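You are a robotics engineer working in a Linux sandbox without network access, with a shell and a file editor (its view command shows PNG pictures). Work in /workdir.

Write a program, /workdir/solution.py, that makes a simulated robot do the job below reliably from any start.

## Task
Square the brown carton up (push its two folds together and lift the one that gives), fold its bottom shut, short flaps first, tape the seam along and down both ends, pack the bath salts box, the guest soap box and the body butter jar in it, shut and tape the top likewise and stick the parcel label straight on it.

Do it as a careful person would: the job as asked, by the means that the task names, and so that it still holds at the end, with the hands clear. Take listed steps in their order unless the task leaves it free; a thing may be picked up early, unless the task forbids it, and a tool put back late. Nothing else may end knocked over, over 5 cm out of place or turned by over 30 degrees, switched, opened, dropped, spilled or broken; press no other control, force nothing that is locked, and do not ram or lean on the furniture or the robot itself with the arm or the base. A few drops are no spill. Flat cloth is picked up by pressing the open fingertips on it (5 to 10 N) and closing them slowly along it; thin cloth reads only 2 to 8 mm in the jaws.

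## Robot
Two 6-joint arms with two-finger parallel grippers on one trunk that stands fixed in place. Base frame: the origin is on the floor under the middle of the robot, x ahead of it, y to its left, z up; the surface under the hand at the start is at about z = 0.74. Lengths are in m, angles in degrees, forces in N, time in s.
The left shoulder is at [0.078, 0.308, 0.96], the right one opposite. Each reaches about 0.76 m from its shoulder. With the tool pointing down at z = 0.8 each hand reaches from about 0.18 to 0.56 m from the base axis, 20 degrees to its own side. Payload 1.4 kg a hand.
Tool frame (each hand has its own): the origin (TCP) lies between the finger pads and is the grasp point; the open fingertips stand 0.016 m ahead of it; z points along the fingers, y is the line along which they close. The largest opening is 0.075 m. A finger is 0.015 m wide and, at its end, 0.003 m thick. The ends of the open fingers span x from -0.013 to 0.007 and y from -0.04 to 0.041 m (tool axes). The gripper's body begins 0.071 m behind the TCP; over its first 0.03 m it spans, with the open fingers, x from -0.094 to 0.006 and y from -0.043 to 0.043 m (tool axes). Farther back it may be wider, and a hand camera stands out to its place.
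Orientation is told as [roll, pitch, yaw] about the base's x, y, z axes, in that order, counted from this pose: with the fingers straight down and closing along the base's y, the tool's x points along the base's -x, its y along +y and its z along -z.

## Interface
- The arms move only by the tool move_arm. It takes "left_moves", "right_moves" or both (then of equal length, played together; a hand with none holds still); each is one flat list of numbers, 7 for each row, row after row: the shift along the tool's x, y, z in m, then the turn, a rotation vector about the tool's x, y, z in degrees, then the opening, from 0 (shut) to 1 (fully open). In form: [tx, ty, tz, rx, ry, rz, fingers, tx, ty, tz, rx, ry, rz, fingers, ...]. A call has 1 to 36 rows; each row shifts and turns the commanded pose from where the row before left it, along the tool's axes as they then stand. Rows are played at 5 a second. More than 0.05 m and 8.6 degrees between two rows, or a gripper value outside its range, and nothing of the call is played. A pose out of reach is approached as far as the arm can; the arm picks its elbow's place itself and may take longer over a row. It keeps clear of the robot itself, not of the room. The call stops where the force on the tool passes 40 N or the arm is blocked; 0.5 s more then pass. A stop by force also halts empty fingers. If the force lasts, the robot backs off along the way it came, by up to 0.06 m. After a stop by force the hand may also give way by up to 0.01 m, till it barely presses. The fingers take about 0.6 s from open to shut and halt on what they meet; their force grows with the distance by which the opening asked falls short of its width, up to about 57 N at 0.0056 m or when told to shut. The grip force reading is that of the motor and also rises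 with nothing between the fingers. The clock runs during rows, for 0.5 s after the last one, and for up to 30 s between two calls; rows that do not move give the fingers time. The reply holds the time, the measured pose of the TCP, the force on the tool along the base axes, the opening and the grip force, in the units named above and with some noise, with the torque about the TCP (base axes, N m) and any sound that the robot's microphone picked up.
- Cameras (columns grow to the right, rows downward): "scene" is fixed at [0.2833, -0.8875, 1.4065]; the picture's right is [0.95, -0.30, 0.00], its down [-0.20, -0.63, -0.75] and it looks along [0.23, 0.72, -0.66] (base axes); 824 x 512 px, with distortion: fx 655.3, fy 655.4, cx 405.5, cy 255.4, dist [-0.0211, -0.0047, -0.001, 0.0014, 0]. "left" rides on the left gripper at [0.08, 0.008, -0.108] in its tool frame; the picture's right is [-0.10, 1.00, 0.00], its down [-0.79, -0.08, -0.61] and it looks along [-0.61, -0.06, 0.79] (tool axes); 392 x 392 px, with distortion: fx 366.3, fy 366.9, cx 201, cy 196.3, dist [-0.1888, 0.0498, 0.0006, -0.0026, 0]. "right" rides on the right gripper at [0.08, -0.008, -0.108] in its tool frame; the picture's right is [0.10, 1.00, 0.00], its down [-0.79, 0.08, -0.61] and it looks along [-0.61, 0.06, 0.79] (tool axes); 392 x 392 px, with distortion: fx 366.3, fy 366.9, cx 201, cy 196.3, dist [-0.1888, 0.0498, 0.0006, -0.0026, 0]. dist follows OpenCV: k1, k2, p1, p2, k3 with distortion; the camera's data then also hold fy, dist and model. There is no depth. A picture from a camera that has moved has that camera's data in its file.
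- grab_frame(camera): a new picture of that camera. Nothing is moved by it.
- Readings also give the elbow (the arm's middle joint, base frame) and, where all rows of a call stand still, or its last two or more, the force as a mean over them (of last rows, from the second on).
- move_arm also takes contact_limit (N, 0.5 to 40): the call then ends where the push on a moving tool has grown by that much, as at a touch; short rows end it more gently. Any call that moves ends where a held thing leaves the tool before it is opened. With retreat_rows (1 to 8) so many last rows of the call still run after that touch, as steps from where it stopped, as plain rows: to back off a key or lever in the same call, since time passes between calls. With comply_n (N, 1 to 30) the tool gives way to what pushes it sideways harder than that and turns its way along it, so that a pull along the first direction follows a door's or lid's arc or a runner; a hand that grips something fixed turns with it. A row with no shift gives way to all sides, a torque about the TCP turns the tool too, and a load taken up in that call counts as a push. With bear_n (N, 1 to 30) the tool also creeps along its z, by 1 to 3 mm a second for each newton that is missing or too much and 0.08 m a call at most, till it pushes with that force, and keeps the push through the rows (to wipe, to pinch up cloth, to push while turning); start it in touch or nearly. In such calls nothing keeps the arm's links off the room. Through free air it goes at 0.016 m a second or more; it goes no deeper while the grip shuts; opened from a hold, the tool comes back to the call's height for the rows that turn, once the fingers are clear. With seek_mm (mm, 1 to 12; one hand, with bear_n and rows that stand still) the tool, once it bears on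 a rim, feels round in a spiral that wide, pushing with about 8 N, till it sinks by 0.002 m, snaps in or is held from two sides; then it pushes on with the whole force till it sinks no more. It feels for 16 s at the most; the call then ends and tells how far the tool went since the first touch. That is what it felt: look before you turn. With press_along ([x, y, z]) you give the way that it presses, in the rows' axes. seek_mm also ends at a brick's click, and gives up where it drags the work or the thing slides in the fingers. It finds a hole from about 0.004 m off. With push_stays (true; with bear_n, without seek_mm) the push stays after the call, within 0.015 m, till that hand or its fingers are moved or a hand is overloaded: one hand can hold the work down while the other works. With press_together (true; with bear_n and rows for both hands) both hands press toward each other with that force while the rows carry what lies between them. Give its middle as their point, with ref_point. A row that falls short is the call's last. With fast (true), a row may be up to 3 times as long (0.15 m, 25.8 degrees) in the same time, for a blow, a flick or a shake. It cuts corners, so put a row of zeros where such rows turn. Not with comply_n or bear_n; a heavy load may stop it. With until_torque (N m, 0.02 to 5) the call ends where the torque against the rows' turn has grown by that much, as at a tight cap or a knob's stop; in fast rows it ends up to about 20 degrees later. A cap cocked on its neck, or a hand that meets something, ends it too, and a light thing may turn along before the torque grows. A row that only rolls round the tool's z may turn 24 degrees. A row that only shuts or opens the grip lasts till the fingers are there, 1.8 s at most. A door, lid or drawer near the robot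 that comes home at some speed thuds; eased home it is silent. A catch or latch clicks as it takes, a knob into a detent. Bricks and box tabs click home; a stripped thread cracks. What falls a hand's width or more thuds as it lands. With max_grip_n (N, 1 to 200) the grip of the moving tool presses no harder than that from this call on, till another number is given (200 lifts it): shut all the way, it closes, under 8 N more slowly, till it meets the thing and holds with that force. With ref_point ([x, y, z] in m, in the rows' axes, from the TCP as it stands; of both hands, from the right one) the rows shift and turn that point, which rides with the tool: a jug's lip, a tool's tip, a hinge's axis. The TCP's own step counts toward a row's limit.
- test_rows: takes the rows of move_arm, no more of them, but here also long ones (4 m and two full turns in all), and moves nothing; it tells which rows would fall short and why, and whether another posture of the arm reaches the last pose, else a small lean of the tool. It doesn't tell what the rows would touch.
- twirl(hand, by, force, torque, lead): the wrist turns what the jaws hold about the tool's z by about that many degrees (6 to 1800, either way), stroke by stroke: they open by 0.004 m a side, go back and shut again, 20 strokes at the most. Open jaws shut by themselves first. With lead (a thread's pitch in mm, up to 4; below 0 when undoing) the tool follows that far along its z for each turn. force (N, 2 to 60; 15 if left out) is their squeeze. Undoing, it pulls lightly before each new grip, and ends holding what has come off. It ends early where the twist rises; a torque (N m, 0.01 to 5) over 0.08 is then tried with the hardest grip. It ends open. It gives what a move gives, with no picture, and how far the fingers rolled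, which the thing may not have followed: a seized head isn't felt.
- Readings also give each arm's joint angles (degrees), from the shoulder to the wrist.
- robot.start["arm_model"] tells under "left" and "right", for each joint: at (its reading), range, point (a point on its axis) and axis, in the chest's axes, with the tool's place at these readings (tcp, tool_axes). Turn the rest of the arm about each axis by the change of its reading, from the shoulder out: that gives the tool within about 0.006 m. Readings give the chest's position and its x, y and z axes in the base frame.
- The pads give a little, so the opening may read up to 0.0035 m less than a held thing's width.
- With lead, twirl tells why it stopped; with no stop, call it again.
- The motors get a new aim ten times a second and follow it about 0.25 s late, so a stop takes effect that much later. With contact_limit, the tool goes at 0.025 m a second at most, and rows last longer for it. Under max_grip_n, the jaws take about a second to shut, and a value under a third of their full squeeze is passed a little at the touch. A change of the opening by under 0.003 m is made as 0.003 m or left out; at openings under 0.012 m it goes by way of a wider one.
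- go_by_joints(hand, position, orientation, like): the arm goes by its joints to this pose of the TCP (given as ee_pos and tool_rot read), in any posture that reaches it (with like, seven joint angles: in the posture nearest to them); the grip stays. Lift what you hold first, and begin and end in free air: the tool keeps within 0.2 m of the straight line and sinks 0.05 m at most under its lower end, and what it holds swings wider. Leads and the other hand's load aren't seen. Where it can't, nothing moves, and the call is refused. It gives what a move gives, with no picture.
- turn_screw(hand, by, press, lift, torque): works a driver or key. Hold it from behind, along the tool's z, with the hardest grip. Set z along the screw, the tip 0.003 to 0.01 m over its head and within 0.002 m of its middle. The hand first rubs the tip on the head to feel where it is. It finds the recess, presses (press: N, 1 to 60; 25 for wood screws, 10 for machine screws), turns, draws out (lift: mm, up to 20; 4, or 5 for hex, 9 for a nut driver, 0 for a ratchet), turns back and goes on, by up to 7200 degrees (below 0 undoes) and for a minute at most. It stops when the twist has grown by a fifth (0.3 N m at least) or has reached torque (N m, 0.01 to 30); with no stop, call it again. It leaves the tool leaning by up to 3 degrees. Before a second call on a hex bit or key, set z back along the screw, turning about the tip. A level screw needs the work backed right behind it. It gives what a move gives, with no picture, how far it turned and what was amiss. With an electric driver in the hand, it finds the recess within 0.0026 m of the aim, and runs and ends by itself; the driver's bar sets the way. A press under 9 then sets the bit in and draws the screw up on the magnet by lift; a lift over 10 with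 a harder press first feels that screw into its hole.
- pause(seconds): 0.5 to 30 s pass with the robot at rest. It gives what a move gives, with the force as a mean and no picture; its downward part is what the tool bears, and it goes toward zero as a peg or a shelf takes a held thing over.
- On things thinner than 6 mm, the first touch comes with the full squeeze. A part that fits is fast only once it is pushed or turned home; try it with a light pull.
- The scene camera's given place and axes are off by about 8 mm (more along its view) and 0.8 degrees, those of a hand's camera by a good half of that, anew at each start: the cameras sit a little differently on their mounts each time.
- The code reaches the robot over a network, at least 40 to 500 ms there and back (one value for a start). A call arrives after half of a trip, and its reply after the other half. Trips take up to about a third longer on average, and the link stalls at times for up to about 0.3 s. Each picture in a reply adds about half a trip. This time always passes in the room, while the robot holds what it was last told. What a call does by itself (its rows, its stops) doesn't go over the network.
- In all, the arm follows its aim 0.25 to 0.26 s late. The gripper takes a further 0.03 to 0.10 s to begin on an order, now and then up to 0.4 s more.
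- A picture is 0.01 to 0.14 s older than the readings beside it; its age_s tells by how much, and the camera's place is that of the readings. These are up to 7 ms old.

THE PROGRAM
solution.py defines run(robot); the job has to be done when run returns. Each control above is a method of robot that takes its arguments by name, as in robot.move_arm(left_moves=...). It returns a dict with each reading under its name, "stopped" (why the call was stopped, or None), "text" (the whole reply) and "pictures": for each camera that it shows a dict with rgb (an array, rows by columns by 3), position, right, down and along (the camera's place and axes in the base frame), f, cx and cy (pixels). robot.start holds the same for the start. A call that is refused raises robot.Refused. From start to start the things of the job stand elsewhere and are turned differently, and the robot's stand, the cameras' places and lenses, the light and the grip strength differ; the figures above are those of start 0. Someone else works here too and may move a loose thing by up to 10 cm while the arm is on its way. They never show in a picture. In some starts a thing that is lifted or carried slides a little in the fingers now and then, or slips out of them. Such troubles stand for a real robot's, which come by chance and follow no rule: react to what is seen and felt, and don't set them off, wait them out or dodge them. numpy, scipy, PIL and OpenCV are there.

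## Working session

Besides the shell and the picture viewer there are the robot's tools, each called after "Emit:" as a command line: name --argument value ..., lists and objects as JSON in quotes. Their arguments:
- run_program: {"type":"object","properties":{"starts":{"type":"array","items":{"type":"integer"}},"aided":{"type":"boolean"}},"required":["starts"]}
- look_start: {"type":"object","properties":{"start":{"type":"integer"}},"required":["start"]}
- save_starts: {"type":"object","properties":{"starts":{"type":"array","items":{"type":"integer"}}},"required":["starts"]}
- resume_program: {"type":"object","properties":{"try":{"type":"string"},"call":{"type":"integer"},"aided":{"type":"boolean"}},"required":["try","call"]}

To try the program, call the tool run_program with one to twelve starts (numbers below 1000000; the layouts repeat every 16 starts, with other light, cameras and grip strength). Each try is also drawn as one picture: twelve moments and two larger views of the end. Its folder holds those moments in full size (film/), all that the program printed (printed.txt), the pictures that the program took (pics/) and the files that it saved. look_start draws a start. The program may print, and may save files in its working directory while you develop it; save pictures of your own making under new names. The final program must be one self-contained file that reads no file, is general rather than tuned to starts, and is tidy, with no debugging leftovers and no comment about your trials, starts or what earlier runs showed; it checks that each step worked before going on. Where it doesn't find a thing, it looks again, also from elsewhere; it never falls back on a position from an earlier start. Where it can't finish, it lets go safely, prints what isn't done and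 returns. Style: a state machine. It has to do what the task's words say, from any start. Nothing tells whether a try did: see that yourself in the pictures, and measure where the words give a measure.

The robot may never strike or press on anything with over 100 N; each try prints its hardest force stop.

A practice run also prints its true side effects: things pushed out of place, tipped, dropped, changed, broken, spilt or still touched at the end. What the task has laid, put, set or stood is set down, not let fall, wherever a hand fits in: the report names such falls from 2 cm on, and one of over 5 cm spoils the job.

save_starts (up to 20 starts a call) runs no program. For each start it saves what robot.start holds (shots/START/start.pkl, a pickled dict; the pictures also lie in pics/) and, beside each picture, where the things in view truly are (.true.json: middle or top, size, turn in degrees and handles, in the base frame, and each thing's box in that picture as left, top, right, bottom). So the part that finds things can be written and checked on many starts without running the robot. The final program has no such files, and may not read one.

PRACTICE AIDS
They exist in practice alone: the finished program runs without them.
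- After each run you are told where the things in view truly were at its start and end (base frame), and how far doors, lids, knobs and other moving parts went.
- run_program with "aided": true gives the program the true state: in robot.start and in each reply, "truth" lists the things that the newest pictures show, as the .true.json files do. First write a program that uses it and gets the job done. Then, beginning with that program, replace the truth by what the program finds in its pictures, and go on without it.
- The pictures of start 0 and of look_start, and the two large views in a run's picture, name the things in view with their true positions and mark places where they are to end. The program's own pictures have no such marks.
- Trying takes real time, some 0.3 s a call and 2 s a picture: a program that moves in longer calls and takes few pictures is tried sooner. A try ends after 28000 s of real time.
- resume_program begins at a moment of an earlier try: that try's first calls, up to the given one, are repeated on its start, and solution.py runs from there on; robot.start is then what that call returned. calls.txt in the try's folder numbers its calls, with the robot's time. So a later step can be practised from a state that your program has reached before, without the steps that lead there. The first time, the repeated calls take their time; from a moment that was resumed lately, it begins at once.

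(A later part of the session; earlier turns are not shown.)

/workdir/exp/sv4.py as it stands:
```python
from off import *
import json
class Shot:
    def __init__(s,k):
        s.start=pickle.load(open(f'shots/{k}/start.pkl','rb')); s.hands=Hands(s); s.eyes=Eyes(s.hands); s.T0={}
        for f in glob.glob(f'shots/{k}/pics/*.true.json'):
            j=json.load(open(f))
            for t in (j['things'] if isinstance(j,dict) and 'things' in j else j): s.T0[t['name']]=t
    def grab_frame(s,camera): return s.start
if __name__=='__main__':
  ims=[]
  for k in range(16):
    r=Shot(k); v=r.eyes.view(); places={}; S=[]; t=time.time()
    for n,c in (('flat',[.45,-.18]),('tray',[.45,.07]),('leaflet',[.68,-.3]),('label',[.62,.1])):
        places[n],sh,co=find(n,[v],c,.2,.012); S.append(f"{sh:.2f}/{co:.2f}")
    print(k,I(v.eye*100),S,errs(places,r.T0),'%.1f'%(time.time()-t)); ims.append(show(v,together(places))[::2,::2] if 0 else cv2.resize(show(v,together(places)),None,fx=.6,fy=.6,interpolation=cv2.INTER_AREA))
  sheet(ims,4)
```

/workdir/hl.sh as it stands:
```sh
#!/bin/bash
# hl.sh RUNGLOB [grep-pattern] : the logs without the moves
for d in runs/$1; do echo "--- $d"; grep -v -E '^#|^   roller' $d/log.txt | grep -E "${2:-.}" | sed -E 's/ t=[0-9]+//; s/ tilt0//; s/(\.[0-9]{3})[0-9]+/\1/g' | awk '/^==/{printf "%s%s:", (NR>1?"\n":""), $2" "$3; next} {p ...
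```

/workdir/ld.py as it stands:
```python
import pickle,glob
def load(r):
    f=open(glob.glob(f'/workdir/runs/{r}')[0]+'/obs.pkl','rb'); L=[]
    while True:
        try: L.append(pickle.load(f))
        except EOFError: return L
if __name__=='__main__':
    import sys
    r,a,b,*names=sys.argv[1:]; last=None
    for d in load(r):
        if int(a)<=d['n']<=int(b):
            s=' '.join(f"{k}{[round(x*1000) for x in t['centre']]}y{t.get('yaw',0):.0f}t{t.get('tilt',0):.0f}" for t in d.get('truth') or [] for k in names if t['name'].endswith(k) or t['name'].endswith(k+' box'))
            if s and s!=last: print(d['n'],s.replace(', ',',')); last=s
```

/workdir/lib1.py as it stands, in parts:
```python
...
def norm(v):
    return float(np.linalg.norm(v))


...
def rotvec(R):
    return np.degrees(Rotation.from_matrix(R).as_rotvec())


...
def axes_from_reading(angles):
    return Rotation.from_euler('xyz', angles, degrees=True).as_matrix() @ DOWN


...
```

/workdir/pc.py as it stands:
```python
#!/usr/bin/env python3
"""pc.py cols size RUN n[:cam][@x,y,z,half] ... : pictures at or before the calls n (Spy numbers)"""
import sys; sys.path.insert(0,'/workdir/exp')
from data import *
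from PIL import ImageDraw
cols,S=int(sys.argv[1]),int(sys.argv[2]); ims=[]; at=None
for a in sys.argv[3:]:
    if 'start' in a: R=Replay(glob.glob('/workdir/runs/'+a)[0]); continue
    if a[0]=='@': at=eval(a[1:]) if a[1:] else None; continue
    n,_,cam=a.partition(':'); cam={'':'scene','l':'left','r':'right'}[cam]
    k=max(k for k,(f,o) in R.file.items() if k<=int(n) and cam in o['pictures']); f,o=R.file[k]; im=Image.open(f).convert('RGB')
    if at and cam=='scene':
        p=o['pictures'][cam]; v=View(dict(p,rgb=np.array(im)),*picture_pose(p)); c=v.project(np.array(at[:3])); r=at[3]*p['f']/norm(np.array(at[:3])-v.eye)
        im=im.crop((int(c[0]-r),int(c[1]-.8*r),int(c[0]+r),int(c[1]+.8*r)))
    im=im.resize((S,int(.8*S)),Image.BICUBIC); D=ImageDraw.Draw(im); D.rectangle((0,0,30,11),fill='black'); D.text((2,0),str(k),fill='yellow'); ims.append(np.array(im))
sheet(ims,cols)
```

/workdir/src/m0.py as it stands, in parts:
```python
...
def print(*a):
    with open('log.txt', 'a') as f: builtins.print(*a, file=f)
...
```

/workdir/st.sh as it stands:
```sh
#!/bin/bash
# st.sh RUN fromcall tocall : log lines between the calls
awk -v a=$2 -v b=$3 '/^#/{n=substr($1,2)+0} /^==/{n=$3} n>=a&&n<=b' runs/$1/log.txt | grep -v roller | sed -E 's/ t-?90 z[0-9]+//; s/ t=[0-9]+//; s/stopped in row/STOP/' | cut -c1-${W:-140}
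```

```bash
cd /workdir && awk '/^#/{n=substr($1,2)+0} /^==/{n=$3} n>=284&&n<=312' runs/111_start13/log.txt | sed -E 's/ t-?90 z[0-9]+//; s/ age [0-9]+//; s/legs//' | cut -c1-105 | tail -26;  W=260 ./hl.sh 111_start13 | sed -n '19,50p' | grep -v "^tape\|^pack" | cut -c1-230
```

```text
#298 R(521,-574,972)e(-4,4,-1)f(4,-9,-5)w22 (505,-274,-89,90)(90,90,79,90) 
#300 R(526,-577,977)e(0,1,4)f(-5,4,-5)w22 (505,-274,-89,90)(90,90,79,90) 
#301 R(526,-560,974)e(7,-21,0)f(6,-13,-4)w22 (505,-274,-89,90)(90,90,79,90) 
   roller (133,-2,-58) true(135,-5,-67) lean 44 pitch 1 0.0
#302 R(528,-556,1001)e(8,-21,0)f(2,-7,-8)w22 (506,-274,-89,90)(90,90,79,90) heard: rip
   roller (133,2,-36) true(135,-1,-45) lean 42 pitch 1 0.0
#303 R(527,-556,1021)e(8,-20,0)f(2,-5,-8)w22 (506,-274,-89,90)(90,90,79,90) heard: rip
   roller (133,2,-16) true(134,-2,-25) lean 42 pitch 1 0.0
#304 R(527,-553,1038)e(7,-16,1)f(1,-5,-8)w22 (506,-274,-89,90)(90,90,79,90) heard: rip
   roller (133,1,-3) true(136,-4,-12) lean 41 pitch 1 0.0
#305 R(527,-553,1042)e(8,-16,1)f(0,-5,-9)w22 (505,-274,-89,90)(90,90,79,90) 
   roller (133,1,0) true(136,-1,-8) lean 41 pitch 1 0.0
#306 R(527,-553,1045)e(7,-16,0)f(2,-6,-9)w22 (505,-274,-89,90)(90,90,79,90) 
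   roller (132,1,3) true(134,-1,-4) lean 41 pitch 1 0.0
#307 R(527,-552,1050)e(7,-16,1)f(1,-4,-7)w22 (505,-274,-89,90)(90,90,79,90) 
   roller (132,0,9) true(135,-4,0) lean 41 pitch 1 0.0
#308 R(525,-548,1052)e(5,-12,-1)f(-1,-2,-9)w22 (505,-274,-89,90)(90,90,79,90) 
   roller (125,-4,16) true(127,-7,7) lean 42 pitch 0 0.0
#309 R(525,-549,1057)e(6,-13,0)f(-2,-2,-8)w22 (505,-274,-89,90)(90,90,79,90) 
   roller (126,-3,20) true(128,-5,11) lean 42 pitch 1 0.0
#310 R(526,-549,1061)e(6,-12,0)f(-1,-3,-8)w22 (505,-274,-89,90)(90,90,79,90) 
   roller (125,-3,23) true(127,-5,17) lean 43 pitch 1 0.0
#311 R(526,-548,1065)e(6,-12,0)f(0,-3,-8)w22 (505,-274,-89,90)(90,90,79,90) 
   roller (125,-3,28) true(128,-6,19) lean 42 pitch 0 0.0
PRINT tape: the roller does not pass the edge
== recover 312 t=596
judge 381: CARTON legs(501,-258,-87,92)(90,90,90,90) 273 0.76 miss(1,1,0,-1)(0,0,0,0); TAPED 1.0 0.54 1.0;
spin 387: CONFIRM legs(503,-259,-87,92)(90,90,90,90) 170 114 0.68 miss(2,0,0,0)(0,0,0,0);
judge 401: CARTON legs(553,-329,-4,91)(90,90,90,90) 396 0.82 miss(1,1,0,0)(0,0,0,0);
spin 407: PRINT spin: a pose was out of reach;
recover 412:
judge 416: CARTON legs(552,-329,-5,91)(90,90,90,90) 259 0.77 miss(1,1,-1,0)(0,0,0,0);
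spin 421: CONFIRM legs(552,-329,-4,91)(90,90,90,90) 170 88 0.67 miss(0,1,0,-1)(0,0,0,0); PRINT spin: stopped in row 4 (left hand): the arm was blocked (arm near the other arm); the commanded pose is now the measured one;
recover 435:
judge 439: CARTON legs(536,-322,-5,92)(90,90,90,90) 198 0.74 miss(1,1,0,0)(0,0,0,0);
spin 444: CONFIRM legs(535,-324,-5,91)(90,90,90,90) 183 146 0.73 miss(1,-1,0,-1)(0,0,0,0);
judge 459: CARTON legs(523,-307,-96,92)(90,90,90,90) 400 0.73 miss(1,1,-1,0)(0,0,0,0); TAPED 0.54 1.0 0.0;
judge 526: CARTON legs(522,-308,-96,92)(90,90,90,90) 407 0.83 miss(1,0,-1,0)(0,0,0,0); TAPED 1.0 1.0 1.0;
turn_over 532: CONFIRM legs(524,-307,-96,91)(90,90,90,90) 128 87 0.71 miss(2,1,-1,0)(0,0,0,0); gap -0.007;
judge 553: DOUBT up(439,-196,-113,87)(43,5,5,-12) -21 0.37; CARTON lie(630,-304,-111,87)(4,2,0,1) 342 0.79 miss(1,1,0,-4);
turn_over 559: CONFIRM lie(630,-305,-112,88)(5,1,1,2) 96 87 0.74 miss(1,-1,-1,-3); gap -0.008;
judge 580: DOUBT up(383,-278,-96,89)(-1,8,28,-1) -28 0.37; CARTON lie(599,-304,-117,88)(5,2,0,2) 332 0.77 miss(-1,2,0,-4);
turn_over 586: CONFIRM lie(599,-304,-117,88)(1,2,-1,0) 74 62 0.58 miss(-1,1,0,-4); gap -0.005;
judge 607: DOUBT up(459,-289,-91,90)(0,-3,-2,0) -157 0.26; CARTON lie(502,-282,-92,88)(5,1,2,4) 289 0.74 miss(0,3,0,-4);
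turn_over 613: CONFIRM lie(502,-282,-92,87)(5,0,4,4) 81 59 0.61 miss(0,3,0,-5); gap -0.004;
judge 634: CARTON up(482,-285,-87,88)(-1,0,1,1) 663 0.81 miss(2,2,-1,1)(-2,-1,0,0);
judge 666: CARTON up(482,-285,-87,88)(1,2,1,0) 661 0.8 miss(2,2,-1,1)(0,0,0,-1); IN salts(-283,101,23)t0 soap(-326,6,19)t0 jar(42,-33,27)t0;
recover 689:
judge 692: PRINT judge: stopped in row 11 (right hand): the arm was blocked; the commanded pose is now the measured one;
recover 694: HALT;
```

```bash
cd /workdir && for d in runs/111*; do awk -v d=${d#runs/111_start} '/^#/{match($0,/(legs|up|lie)\([^)]*\)/); c=substr($0,RSTART,RLENGTH)} /^==/{ if(p) printf ">%s", c; p=0} /^== (spin|turn_over)/{ printf " %s:%s", substr($2,1,1), c; p=1} BEGIN{printf "%s",d} END{print ""}' $d/log.txt | sed 's/legs//g; s/,9[01])/)/g; s/,89)/)/g' | cut -c1-330; done; W=150 ./st.sh 111_start13 532 553 | sed -E 's/\([0-9,-]*\) t/ t/' | cut -c1-130
```

```text
10 s:(453,-102,-88)>(454,-153,-16) s:(454,-153,-16)>(458,-152,-94) t:(460,-152,-94)>up(441,-232,-90) s:up(453,-109,-93)>up(471,-155,-16) s:up(471,-155,-16)>up(446,-153,-88)
11 s:(486,-172,-88)>(471,-205,-16) s:(471,-205,-16)>(478,-205,-93) t:(483,-202,-91)>up(445,-227,-91) s:up(474,-159,-90)>up(465,-204,-15) s:up(465,-204,-15)>up(459,-203,-91)
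12
13 s:(501,-259,-87,92)>(551,-329,-4,92) s:(551,-329,-4,92)>(551,-329,-4,92) s:(551,-329,-4,92)>(548,-329,-3) s:(534,-323,-5,92)>(523,-308,-95) t:(522,-308,-95)>lie(629,-305,-111,92) t:lie(629,-305,-111,92)>lie(600,-305,-117,92) t:lie(600,-305,-117,92)>lie(502,-285,-92,92) t:lie(502,-285,-92,92)>up(480,-287,-86,88)
14 s:(487,-218,-90)>(466,-251,-14) s:(466,-251,-14)>(479,-251,-95) t:(493,-241,-88)>up(465,-226,-87) s:up(486,-208,-91)>up(479,-250,-13) s:up(479,-250,-13)>up(470,-252,-88)
15 s:(482,-216,-97)>(457,-254,-16) s:(457,-254,-16)>(464,-258,-96) t:(466,-255,-94)>up(460,-232,-92) s:up(484,-212,-88)>up(463,-254,-13) s:up(463,-254,-13)>up(453,-257,-89)
4 s:(466,-110,-89)>(456,-157,-16) s:(456,-157,-16)>(455,-154,-91) t:(458,-154,-91)>up(440,-223,-91) s:up(459,-118,-91)>up(453,-153,-13) s:up(453,-153,-13)>up(441,-152,-89)
6 s:(452,-170,-91)>(445,-208,-14) s:(445,-208,-14)>(458,-211,-94) t:(459,-210,-93)>up(443,-233,-90)
7 s:(482,-181,-86)>(460,-223,-14) s:(460,-223,-14)>(455,-221,-94) t:(456,-219,-94)>up(450,-228,-93) s:up(465,-180,-89)>up(448,-221,-14) s:up(448,-221,-14)>up(445,-221,-89)
9
== turn_over 532
#533 R(364,-370,1010)e(1,11,1)f(-4,0,-2)w75 legs(522,-308,-95,91)(90,90,90,90) 
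#534 L(529,-145,944)e(0,0,3)f(-11,6,0)w0 legs(522,-308,-95,91)(90,90,90,90) 
#535 R(486,-464,937)e(-9,7,-5)f(-8,6,-3)w0 legs(522,-308,-95,91)(90,90,90,90) 
#537 L(529,-145,942)e(0,0,1)f(-12,6,-1)w0 R(489,-465,928)e(-6,4,-15)f(-9,7,-3)w0 legs(522,-308,-95,91)(90,90,90,90) 
CONFIRM legs(524,-307,-96,91)(90,90,90,90) 128 87 0.71 miss(2,1,-1,0)(0,0,0,0)
#542 L(522,-164,844)e(-4,1,3)f(-7,5,3)w0 R(485,-437,827)e(-12,12,-15)f(-2,3,2)w0 legs(522,-308,-95,91)(90,90,90,90) 
#544 L(525,-165,833)e(-1,1,-8)f(5,-2,-2)w0 R(478,-436,808)e(-19,12,-34)f(-6,5,1)w0 legs(522,-308,-95,91)(90,90,90,90) 
#545 L(525,-186,845)e(7,6,-7)f(-8,13,2)w0 R(488,-425,808)e(-9,-11,-46)f(1,-7,1)w0 legs(539,-315,-102,91)(90,90,90,90) 
gap -0.0070047416467937315
#546 L(498,-179,874)e(9,4,-11)f(8,-1,-2)w0 R(477,-423,851)e(11,-18,-36)f(8,-9,-2)w0 legs(544,-307,-99,92) t-71 z901 
#547 L(455,-172,908)e(6,2,-9)f(10,-5,-1)w0 R(462,-413,892)e(19,-18,-29)f(8,-9,-1)w0 lie(506,-289,-94,92) t13 z838 
#549 L(467,-168,868)e(0,5,-6)f(-10,10,1)w0 R(474,-406,854)e(10,-12,-24)f(-9,1,2)w0 lie(552,-285,-95,92) t0 z828 
#550 L(491,-169,850)e(-1,4,-5)f(-10,10,1)w0 R(497,-405,829)e(8,-12,-28)f(-11,3,1)w0 lie(585,-289,-97,92) t0 z828 
#551 L(504,-172,833)e(-2,1,-4)f(3,-1,0)w0 R(490,-388,793)e(-13,5,-45)f(0,-1,2)w0 lie(629,-305,-111,92) t0 z828 
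#552 L(509,-147,818)e(1,-2,-7)f(0,0,-3)w0 R(478,-411,784)e(-28,18,-43)f(-8,5,1)w0 lie(629,-305,-111,92) t0 z828 
#553 L(513,-113,927)e(4,-3,-8)f(3,-3,-2)w0 R(496,-463,893)e(-10,3,-44)f(0,-1,-3)w0 lie(629,-305,-111,92) t0 z828 
== judge 553
```

```bash
cd /workdir && python3 -W ignore - <<'E'
from ld import load
import numpy as np
from lib1 import *
for r in ('111_start13','111_start10','111_start14'):
    L=load(r); print(r)
    ev=[(d['n'],d['call'][0]+('S' if d.get('stopped') else 'O' if 'out of reach' in d['text'] else '')) for d in L if d.get('stopped') or 'out of reach' in d['text'] or d['call']=='go_by_joints']
    print(ev)
    for a in ('left','right'):
        rows=[(d['n'],*(np.array(d[a+'_ee_pos'])-d['cmd'][a][0][0])*1000,*rotvec(axes_from_reading(d[a+'_tool_rot'])@d['cmd'][a][0][1].T)) for d in L if d['call']=='pause' and 'cmd' in d and d[a+'_gripper_width']>0.07 and d[a+'_ee_pos'][2]>0.97]
        rows=np.array(rows); print(' ',a,*[f"{int(c[0,0])}:{np.sqrt((c[:,1:4]**2).sum(1).mean()):.0f}mm/{norm(c[:,4:].mean(0)):.1f}" for c in np.array_split(rows,12)])
E
```

```text
111_start13
[(197, 'mS'), (198, 'mS'), (199, 'mS'), (410, 'mO'), (411, 'g'), (434, 'mS'), (691, 'mO'), (692, 'g'), (693, 'mS')]
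  left 3:1mm/0.8 24:1mm/0.7 48:3mm/0.3 81:3mm/0.6 174:2mm/0.4 267:3mm/0.6 291:3mm/0.1 343:3mm/0.5 462:4mm/1.0 488:5mm/0.7 583:4mm/0.8 659:3mm/1.0
  right 3:3mm/0.1 21:2mm/0.7 45:3mm/0.8 60:3mm/0.7 77:3mm/0.2 174:4mm/0.5 221:3mm/0.9 253:4mm/0.8 404:5mm/1.5 467:13mm/3.1 556:7mm/2.4 643:6mm/2.5
111_start10
[(118, 'mS'), (194, 'mS'), (196, 'mS'), (830, 'mS')]
  left 3:1mm/0.7 33:2mm/0.5 67:3mm/0.2 218:2mm/0.3 287:4mm/0.6 369:3mm/0.8 477:3mm/0.6 553:3mm/0.5 648:3mm/0.5 755:2mm/0.2 936:5mm/0.5 1045:3mm/0.3
  right 3:3mm/0.3 39:2mm/1.0 70:2mm/0.4 171:2mm/0.3 240:4mm/0.3 426:3mm/0.2 588:4mm/0.1 672:5mm/0.2 734:5mm/0.7 851:3mm/0.3 976:3mm/0.4 1082:3mm/0.8
111_start14
[(171, 'mS'), (172, 'mS'), (173, 'mS'), (495, 'mS'), (707, 'mS'), (984, 'mS'), (1016, 'mS')]
  left 3:2mm/0.6 36:2mm/0.2 111:3mm/0.2 252:5mm/0.8 355:5mm/0.7 443:2mm/0.1 530:2mm/0.3 620:4mm/0.8 771:4mm/0.5 888:4mm/0.7 964:3mm/0.6 1010:1mm/0.5
  right 3:2mm/0.3 33:2mm/0.8 61:2mm/0.7 163:3mm/0.8 303:4mm/1.0 418:4mm/0.6 518:3mm/0.7 580:4mm/0.5 641:4mm/0.5 741:3mm/0.5 888:3mm/0.4 1002:2mm/0.2
```

```bash
cd /workdir && W=170 ./st.sh 111_start13 388 401 | sed -E 's/\([0-9,-]*\) *$//' | cut -c1-130 | tail -5;  W=170 ./st.sh 111_start13 446 459 | sed -E 's/\([0-9,-]*\) *$//' | cut -c1-130 | tail -5; python3 -W ignore exp/plan.py spins 9 12 13 | cut -c1-300; python3 -W ignore - <<'E'
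from ld import load
import numpy as np
from lib1 import *
L={d['n']:d for d in load('111_start13')}
for n in (398,399,400,401):
    d=L[n]; print(n,d['left_joint angles'],d['right_joint angles'],d['left_tool_rot'], len(d['kw'].get('left_moves',[]))//7)
E
python3 -W ignore pc.py 3 440 111_start13 @0.5,-0.28,0.85,0.4 394 402 408
```

```text
#397 L(390,-172,902)e(0,0,0)f(0,-1,3)w0 R(620,-348,904)e(1,-4,0)f(-2,0,2)w0 legs(500,-259,-87,92)
#399 L(390,-171,899)e(0,2,-3)f(1,-4,0)w0 R(615,-344,893)e(-3,0,-12)f(-1,0,3)w0 legs(493,-259,-87,91)
#400 L(597,-241,895)e(0,5,-7)f(-10,10,1)w0 R(380,-379,910)e(7,-3,8)f(4,-3,1)w0 legs(551,-328,-4,92)
#401 L(611,-214,972)e(5,2,0)f(-3,2,-3)w0 R(378,-409,980)e(13,-5,8)f(0,1,-2)w0 legs(551,-329,-4,92)
== judge 401
#456 L(399,-252,902)e(0,0,0)f(-5,10,-1)w0 R(681,-394,910)e(4,-2,4)f(10,-2,3)w0 legs(532,-322,-5,92)
#457 L(530,-176,901)e(2,1,-1)f(-6,4,0)w0 R(454,-438,910)e(-3,8,8)f(8,-4,1)w0 legs(530,-305,-88,92)
#458 L(543,-179,895)e(0,4,-7)f(5,-5,1)w0 R(425,-429,910)e(-4,9,8)f(6,-4,1)w0 legs(522,-308,-95,92)
#459 L(544,-154,965)e(1,0,-7)f(7,-6,-1)w0 R(432,-464,978)e(2,4,6)f(2,0,-2)w0 legs(523,-308,-95,91)
== judge 459
spins
398 [61.3, 35.0, 0.0, 86.9, 5.5, 109.6, 13.7] [-4.1, 59.6, 0.0, 31.1, 66.2, 91.7, -11.5] [1.0, -55.1, -38.4] 0
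399 [61.1, 34.9, 0.0, 87.4, 5.5, 109.2, 13.7] [-4.1, 61.1, 0.0, 30.0, 67.5, 91.2, -10.1] [0.9, -54.7, -38.4] 2
400 [43.6, 75.9, 0.0, 34.0, -10.1, 74.6, -14.2] [-22.2, 15.8, 0.0, 100.0, 67.4, 90.4, 80.5] [50.5, -75.1, -110.7] 29
401 [40.9, 68.2, 0.0, 33.2, -3.1, 72.0, -14.6] [-27.2, 15.2, 0.0, 84.7, 81.6, 90.4, 77.4] [56.1, -75.6, -116.0] 5
```

View /workdir/v/a.png

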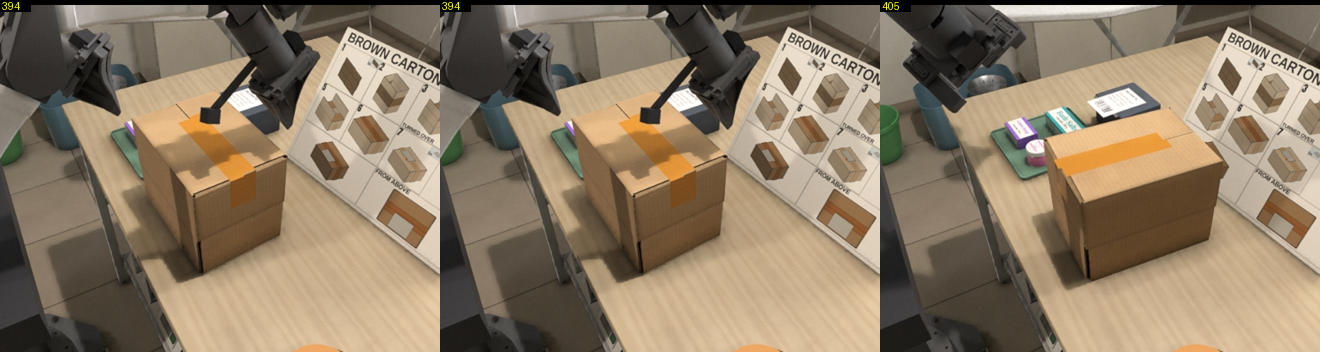

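```bash
cd /workdir && python3 -W ignore - <<'E'
from ld import load
import numpy as np,glob
for r in sorted(glob.glob('runs/1[01]*')):
    try: L=load(r[5:])
    except Exception: continue
    for i,d in enumerate(L):
        if d.get('stopped') and 'left the tool' in d['stopped']:
            a='right' if 'right' in d['stopped'] else 'left'
            p=L[i-1]
            if p.get(a+'_gripper_width',0)>0.018 and p.get(a+'_grip_force',0)>10 and max(np.array(d['kw'][a+'_moves'])[6::7])==0:
                print(r[5:],d['n'],d['stopped'][:20],len(d['kw'][a+'_moves'])//7,'t',round(p['time'],1),round(d['time'],1),'grip',p[a+'_grip_force'],p[a+'_gripper_width'],d[a+'_gripper_width'])
L=load('111_start14'); print([(d['n'],d['right_grip_force']) for d in L if 'right_grip_force' in d and 0.021<d['right_gripper_width']<0.023][::25])
L=load('111_start10'); print([(d['n'],d['right_grip_force']) for d in L if 'right_grip_force' in d and 0.021<d['right_gripper_width']<0.023][::40])
E
python3 -W ignore pc.py 3 440 111_start14 @0.48,-0.58,0.8,0.3 1017 111_start11 @0.5,-0.5,0.8,0.3 897 111_start6 @0.33,0.08,0.76,0.2 520
```

```text
109_start10 117 stopped in row 4 (le 4 t 242.3 244.1 grip 15.9 0.0213 0.003
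109_start8 484 stopped in row 4 (ri 4 t 969.6 972.0 grip 54.8 0.022 0.0
111_start11 864 stopped in row 5 (ri 24 t 1925.1 1927.7 grip 51.1 0.0219 0.0
111_start11 896 stopped in row 22 (r 23 t 1995.8 2002.1 grip 51.4 0.0218 0.0
111_start14 495 stopped in row 5 (ri 17 t 877.7 880.3 grip 16.3 0.0499 0.0319
111_start14 984 stopped in row 4 (ri 4 t 1717.4 1719.1 grip 55.6 0.0221 0.0
111_start14 1016 stopped in row 26 (r 26 t 1774.3 1781.3 grip 56.4 0.0218 0.0
111_start6 506 stopped in row 6 (ri 16 t 970.9 974.0 grip 16.7 0.0501 0.0296
[(172, 3.3), (278, 55.8), (377, 56.1), (406, 56.4), (805, 55.7), (859, 55.9), (911, 56.5)]
[(195, 3.3), (362, 50.6), (450, 50.7), (565, 50.3), (918, 50.9), (1028, 51.4)]
```

View /workdir/v/a.png

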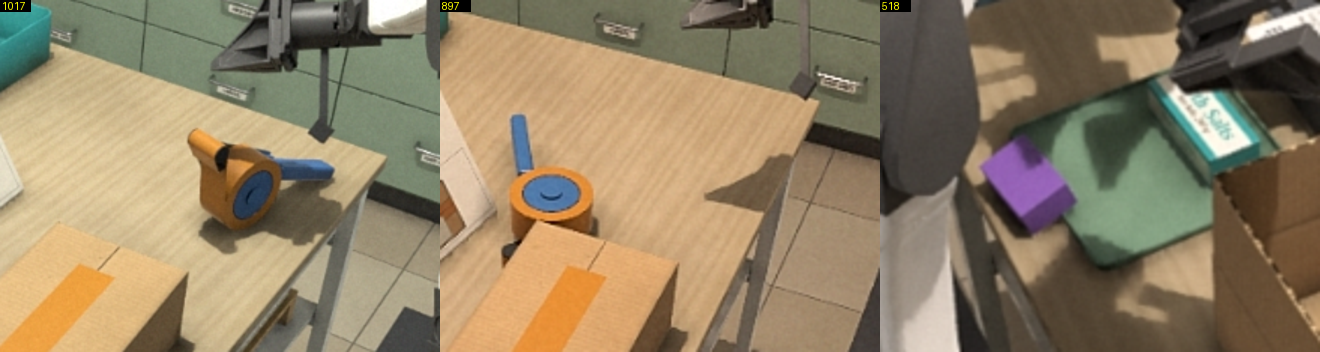

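```bash
cd /workdir && for r in 111_start15 109_start7; do echo $r; awk '/^==/{s=$2} /^#/{ if(match($0,/up\([^)]*\)\([^)]*\)/)){c=substr($0,RSTART,RLENGTH); split(c,a,/[(),]/); k=a[7]" "a[9]; if(s!="stand" && (a[7]-n>2||n-a[7]>2||a[9]-f>2||f-a[9]>2) && a[7]<30 && a[9]<30){print s,$1,$2,c; n=a[7]; f=a[9]}} }' runs/$r/log.txt | cut -c1-120 | head -12; done
```

```text
111_start15
turn_over #429 L(437,-108,867)e(-3,10,-7)f(-11,14,2)w0 up(440,-231,-91,90)(0,0,4,0)
spread #636 R(559,-201,942)e(12,6,42)f(3,1,32)w0 up(458,-206,-92,89)(-1,9,-10,1)
recover #639 R(560,-230,1042)e(4,0,-7)f(2,0,-2)w0 up(462,-210,-90,89)(-1,0,-1,1)
far_flap #681 R(557,-281,856)e(-13,-4,-6)f(4,2,1)w75 up(462,-210,-90,90)(-1,102,2,94)
far_flap #683 R(565,-279,860)e(7,-2,13)f(5,0,5)w52 up(463,-210,-90,90)(-1,88,5,94)
far_flap #684 R(564,-279,862)e(12,-2,20)f(-1,0,3)w40 up(464,-211,-90,90)(-1,84,12,94)
far_flap #685 R(561,-279,860)e(10,-1,15)f(-5,0,14)w41 up(464,-211,-90,90)(-1,85,20,93)
far_flap #686 R(561,-279,863)e(10,-2,16)f(0,-1,1)w39 up(465,-211,-89,89)(-1,85,24,92)
109_start7
turn_over #510 L(430,-108,866)e(1,8,-8)f(-9,14,-1)w0 up(424,-232,-89,90)(0,1,6,-1)
```

```bash
cd /workdir; ls; wc -l p/*.py; cat mk.sh; cat p/c_motion.py
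```

```text
__pycache__
b.sh
crop.py
dry.py
dry1.py
ed.py
exp
fork.sh
hl.sh
last.sh
ld.py
lg.sh
lib0.py
lib1.py
mk.sh
mont.py
p
p_old1
pc.py
pics
roll.sh
runs
seg.sh
shots
sm.sh
solution.py
src
st.sh
start0
tools.py
v
    76 p/a_geometry.py
   180 p/b_kinematics.py
   236 p/c_motion.py
   248 p/d_vision.py
   123 p/dev.py
   155 p/e_things.py
   200 p/f_eyes.py
   155 p/g_survey.py
   176 p/h_square.py
   185 p/i_flaps.py
   146 p/j_tape.py
   132 p/k_pack.py
   107 p/l_label.py
   223 p/z_job.py
  2342 total
#!/bin/bash
# mk.sh [-m "mark1.pkl mark2.pkl"] extra files : dev build of solution.py from p/[a-z]_*.py
cd /workdir; H="MARK=None"
if [ "$1" = -m ]; then H="MARK='$(python3 -c "
import pickle,sys
M=[pickle.load(open(f,'rb')) for f in sys.argv[1:]]; print(*[(f.split('/')[-2],m['n']) for f,m in zip(sys.argv[1:],M)],file=sys.stderr); print(pickle.dumps(M).hex())" $2)'"; shift; shift; fi
cat p/[a-z]_*.py p/dev.py > lib1.py
(cat lib1.py; echo "$H"; echo "$*") > solution.py; python3 -m py_compile solution.py
# ---------------------------------------------------------------- moving

PARKED = np.array([-15.0, 8, 85, 75, 90, 0])


class Trouble(Exception):
    """A step did not go as it should."""


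class NoWay(Trouble):
    """An arm finds no way through free air."""


class Stopped(Trouble):
    """The robot ended a move by itself."""


class Slipped(Stopped):
    """What the fingers held has become thinner or is gone."""


def axes_from_reading(angles):
    return Rotation.from_euler('xyz', angles, degrees=True).as_matrix() @ DOWN


def raised(pose, height):
    return (pose[0] + height * UP, *pose[1:])


class Arm:
    def __init__(self, side, reply):
        self.side, self.name = side, 'left' if side == LEFT else 'right'
        self.load, self.weight, self.idle, self.holds = np.zeros((0, 4)), 0.0, True, None
        self.errors, self.trim = np.zeros(ARM_ERRORS), np.zeros(6)
        self.read(reply)
        self.command, self.opening = self.reading, min(self.width / 0.075, 1.0)
        self.restart()

    def read(self, reply):
        self.reading = np.array(reply[self.name + '_ee_pos']), axes_from_reading(reply[self.name + '_tool_rot'])
        self.force, self.torque = (np.array(reply[self.name + key]) for key in ('_wrist_force', '_torque'))
        self.width = reply[self.name + '_gripper_width']
        self.joints = inverse(self.side, *self.reading)
        self.p, self.R = calibrated(self.side, self.joints, self.errors)

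    def restart(self):
        """Plan on from where the hand is."""
        self.goal, self.trim = (self.p, self.R, self.opening), np.zeros(6)

    def correct(self, errors):
        self.errors = errors
        self.p, self.R = calibrated(self.side, self.joints, errors)
        self.goal = (*calibrated(self.side, inverse(self.side, *self.command) - self.trim, errors), self.opening)

    def joints_for(self, p, R):
        """The joint readings at which the tool truly has this pose."""
        R = R @ rot(-0.4 * self.errors[-3:])
        joints = inverse(self.side, p - R @ (0.005 * self.errors[-6:-3]), R)
        return joints - self.errors[:-6] @ bending(self.side, joints)

    def command_for(self, p, R):
        joints = self.joints_for(p, R) + self.trim
        if self.weight:
            joints = joints + give(self.side, joints, self.weight * UP, self.load[0, :3])
        places, axes, _ = forward(self.side, joints.clip(JOINT_LOW, JOINT_HIGH))
        return places[0], axes[0]

    def shape(self, opening=None):
        return np.vstack([hand_balls(self.opening if opening is None else opening), self.load])

    def balls(self, pose=None):
        p, R, opening = pose or (self.p, self.R, self.opening)
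        return arm_balls(self.side, inverse(self.side, p, R), self.shape(opening))

    def tip(self, offset=TIP):
        return self.p + self.R @ offset

    def lacks(self, p, R, hand, boxes, other=None, gap=0.012):
        """By how much each joint and each part of the arm comes too near to its limit; 2 counts as a degree or 4 mm."""
        joints = inverse(self.side, p, R)
        room = clearance(self.side, joints, hand, boxes, other)
        return np.concatenate([2 * np.maximum(4 - slack(joints - 2 * self.errors[:6]), 0).ravel(),
                               500 * np.maximum(gap - room, 0).ravel()])

    def margin(self, p, R, hand, boxes, other=None):
        """For many poses: the room round the arm, or less where a joint is near its limit."""
        p, R = np.broadcast_arrays(p[..., None], R)
        joints = inverse(self.side, p[..., 0].reshape(-1, 3), R.reshape(-1, 3, 3))
        room = 0.004 * (slack(joints - 2 * self.errors[:6]).min(1) - 1.5)
        fine = room > 0
        if fine.any():
            room[fine] = np.minimum(room[fine], clearance(self.side, joints[fine], hand, boxes, other).min(1))
        return np.where(fine, room, room - 0.05).reshape(R.shape[:-2])

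    def can(self, p, R, opening, boxes):
        return self.margin(p, R, np.vstack([hand_balls(opening, tips=False), self.load]), boxes) > 0.01

    def backed(self, *shifts, boxes=(), opening=None):
        """Poses with the fingertips shifted from where they are, the hand leaning as far as its reach needs."""
        return self.fit([self.tip() + shift for shift in shifts], self.R, TIP, self.opening if opening is None else opening, boxes)

    def pressing(self, pose, force, at=TIP):
        """What to ask of the soft joints for the hand to have this pose while its point `at` pushes with this force."""
        joints = inverse(self.side, *pose[:2])
        places, axes, _ = forward(self.side, joints + give(self.side, joints, force, at))
        return places[0], axes[0], pose[2]

    def fit(self, points, wishes, offset=TIP, opening=0.0, boxes=(), weight=1.0, other=None, gap=0.012):
        """Poses, in reach and clear, that have the hand's point `offset` at the points and are nearest to the wished axes."""
        hand, poses, turn = np.vstack([hand_balls(opening, tips=False), self.load]), [], np.zeros(3)
        for point, wish in zip(points, np.broadcast_to(wishes, (len(points), 3, 3))):
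            def cost(x):
                R = wish @ rot(x)
                return np.concatenate([0.1 * x * weight, self.lacks(point - R @ offset, R, hand, boxes, other, gap)])

            turn = least_squares(cost, turn, x_scale=10, max_nfev=40, ftol=1e-3).x
            poses.append((point - wish @ rot(turn) @ offset, wish @ rot(turn), opening))
        return poses


class Hands:
    def __init__(self, robot):
        self.robot = robot
        self.left, self.right = Arm(LEFT, robot.start), Arm(RIGHT, robot.start)
        self.heard = ''

    def other(self, arm):
        return self.right if arm is self.left else self.left

    def take(self, reply):
        for arm in (self.left, self.right):
            if arm.name + '_ee_pos' in reply:
                arm.read(reply)
        self.heard += ' '.join(line for line in reply['text'].split('\n') if 'heard' in line)
        return reply

    def wait(self, seconds):
        self.take(self.robot.pause(seconds=seconds))

    def move(self, left=None, right=None, step=0.04, turn=7.5, **options):
        """Straight lines through way points (place, axes, opening); None keeps a part, and both hands keep pace."""
        ways = {arm: way if isinstance(way, list) else [way]
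                for arm, way in ((self.left, left), (self.right, right)) if way is not None}
        poses = {arm: [arm.goal] for arm in ways}
        for points in zip(*ways.values()):
            legs = []
            for arm, point in zip(ways, points):
                last = poses[arm][-1]
                p, R, opening = (old if new is None else new for old, new in zip(last, (*point, None, None)))
                legs.append((last, p - last[0], rotvec(last[1].T @ R), opening))
            count = max(1, *(math.ceil(max(norm(shift) / step, norm(spin) / turn)) for _, shift, spin, _ in legs))
            for arm, (last, shift, spin, opening) in zip(ways, legs):
                poses[arm] += [(last[0] + shift * i / count, last[1] @ rot(spin * i / count), opening)
                               for i in range(1, count + 1)]
        for first in range(1, len(poses[arm]), 30):
            self.play({arm: poses[arm][first:first + 30] for arm in ways}, options)

    def play(self, poses, options):
        moves = {}
        for arm, rows in poses.items():
            moves[arm.name + '_moves'] = flat = []
            arm.idle = False
            for p, R, opening in rows:
                (p0, R0), (p1, R1) = arm.command, arm.command_for(p, R)
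                shift, spin = R0.T @ (p1 - p0), rotvec(R0.T @ R1)
                shift, spin = shift / max(1, norm(shift) / 0.0495), spin / max(1, norm(spin) / 8.5)
                flat += [float(x) for x in (*shift, *spin, opening)]
                arm.command, arm.goal, arm.opening = (p0 + R0 @ shift, R0 @ rot(spin)), (p, R, opening), opening
        reply = self.take(self.robot.move_arm(**moves, **options))
        if reply['stopped']:
            for arm in (self.left, self.right):
                arm.command = arm.reading
                arm.restart()
            raise (Slipped if 'left the tool' in reply['stopped'] else Stopped)(reply['stopped'])
        if 'out of reach' in reply['text']:
            for arm in poses:
                arm.command = arm.reading
                arm.restart()
                with contextlib.suppress(self.robot.Refused):
                    self.robot.go_by_joints(hand=arm.name, position=list(reply[arm.name + '_ee_pos']),
                                            orientation=list(reply[arm.name + '_tool_rot']), like=list(reply[arm.name + '_joint angles']))
            raise Trouble('a pose was out of reach')

    def go(self, arm, way, **options):
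        self.move(**{arm.name: way}, **options)

    def route(self, arm, pose, boxes):
        """Way points to the pose through free air."""
        p, R, opening = pose
        joints = inverse(arm.side, *arm.goal[:2])
        knots, hit = plan_route(arm.side, joints, inverse(arm.side, p, R), arm.shape(max(opening, arm.opening)), boxes,
                                self.other(arm).balls())
        if hit > 0.008:
            raise NoWay('no clear way for the ' + arm.name + ' arm')
        places, axes, _ = forward(arm.side, np.vstack([np.linspace(a, b, 40) for a, b in zip([joints, *knots], knots)]))
        way, last = [], 0
        for i in range(1, len(places) - 1):
            if norm(places[i + 1] - places[last]) > 0.04 or (axes[i + 1] * axes[last]).sum() < 1 + 2 * cosd(7.5):
                way.append((places[i], axes[i], opening))
                last = i
        return way + [pose]

    def travel(self, arm, way, boxes):
        """Through free air to the first pose of the way, and straight on to the others; an idle arm makes room."""
        other, arm.trim = self.other(arm), np.zeros(6)
        if other.idle:
            self.park(other, boxes)
        self.go(arm, self.route(arm, way[0], boxes) + way[1:])

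    def park(self, arm, boxes):
        places, axes, _ = forward(arm.side, PARKED)
        if norm(places[0] - arm.p) > 0.04:
            arm.trim = np.zeros(6)
            self.go(arm, self.route(arm, (places[0], axes[0], arm.opening), boxes))
        arm.idle = True

    def draw_back(self, arm, height):
        """Let go and get clear after a step that failed."""
        arm.restart()
        arm.load, arm.weight = arm.load[:0], 0.0
        opening = min(arm.width / 0.075 + 0.2 * (arm.width > 0.001), 1.0)
        back = 0.02 * UP - 0.04 * arm.R[:, 2]
        with contextlib.suppress(Trouble):
            self.go(arm, [(None, None, opening)] * 3, max_grip_n=200)
        with contextlib.suppress(Trouble):
            self.go(arm, arm.backed(back, back + np.clip(height - arm.p[2], 0.05, 0.17) * UP), step=0.02)
        arm.idle = True

    def settle(self, *arms):
        """Make up for what the soft joints stay behind their command."""
        self.wait(0.5)
        for arm in arms:
            arm.trim = arm.trim + np.clip(arm.joints_for(*arm.goal[:2]) - arm.joints, -4, 4)
        self.move(**{arm.name: [arm.goal] * 2 for arm in arms})
```

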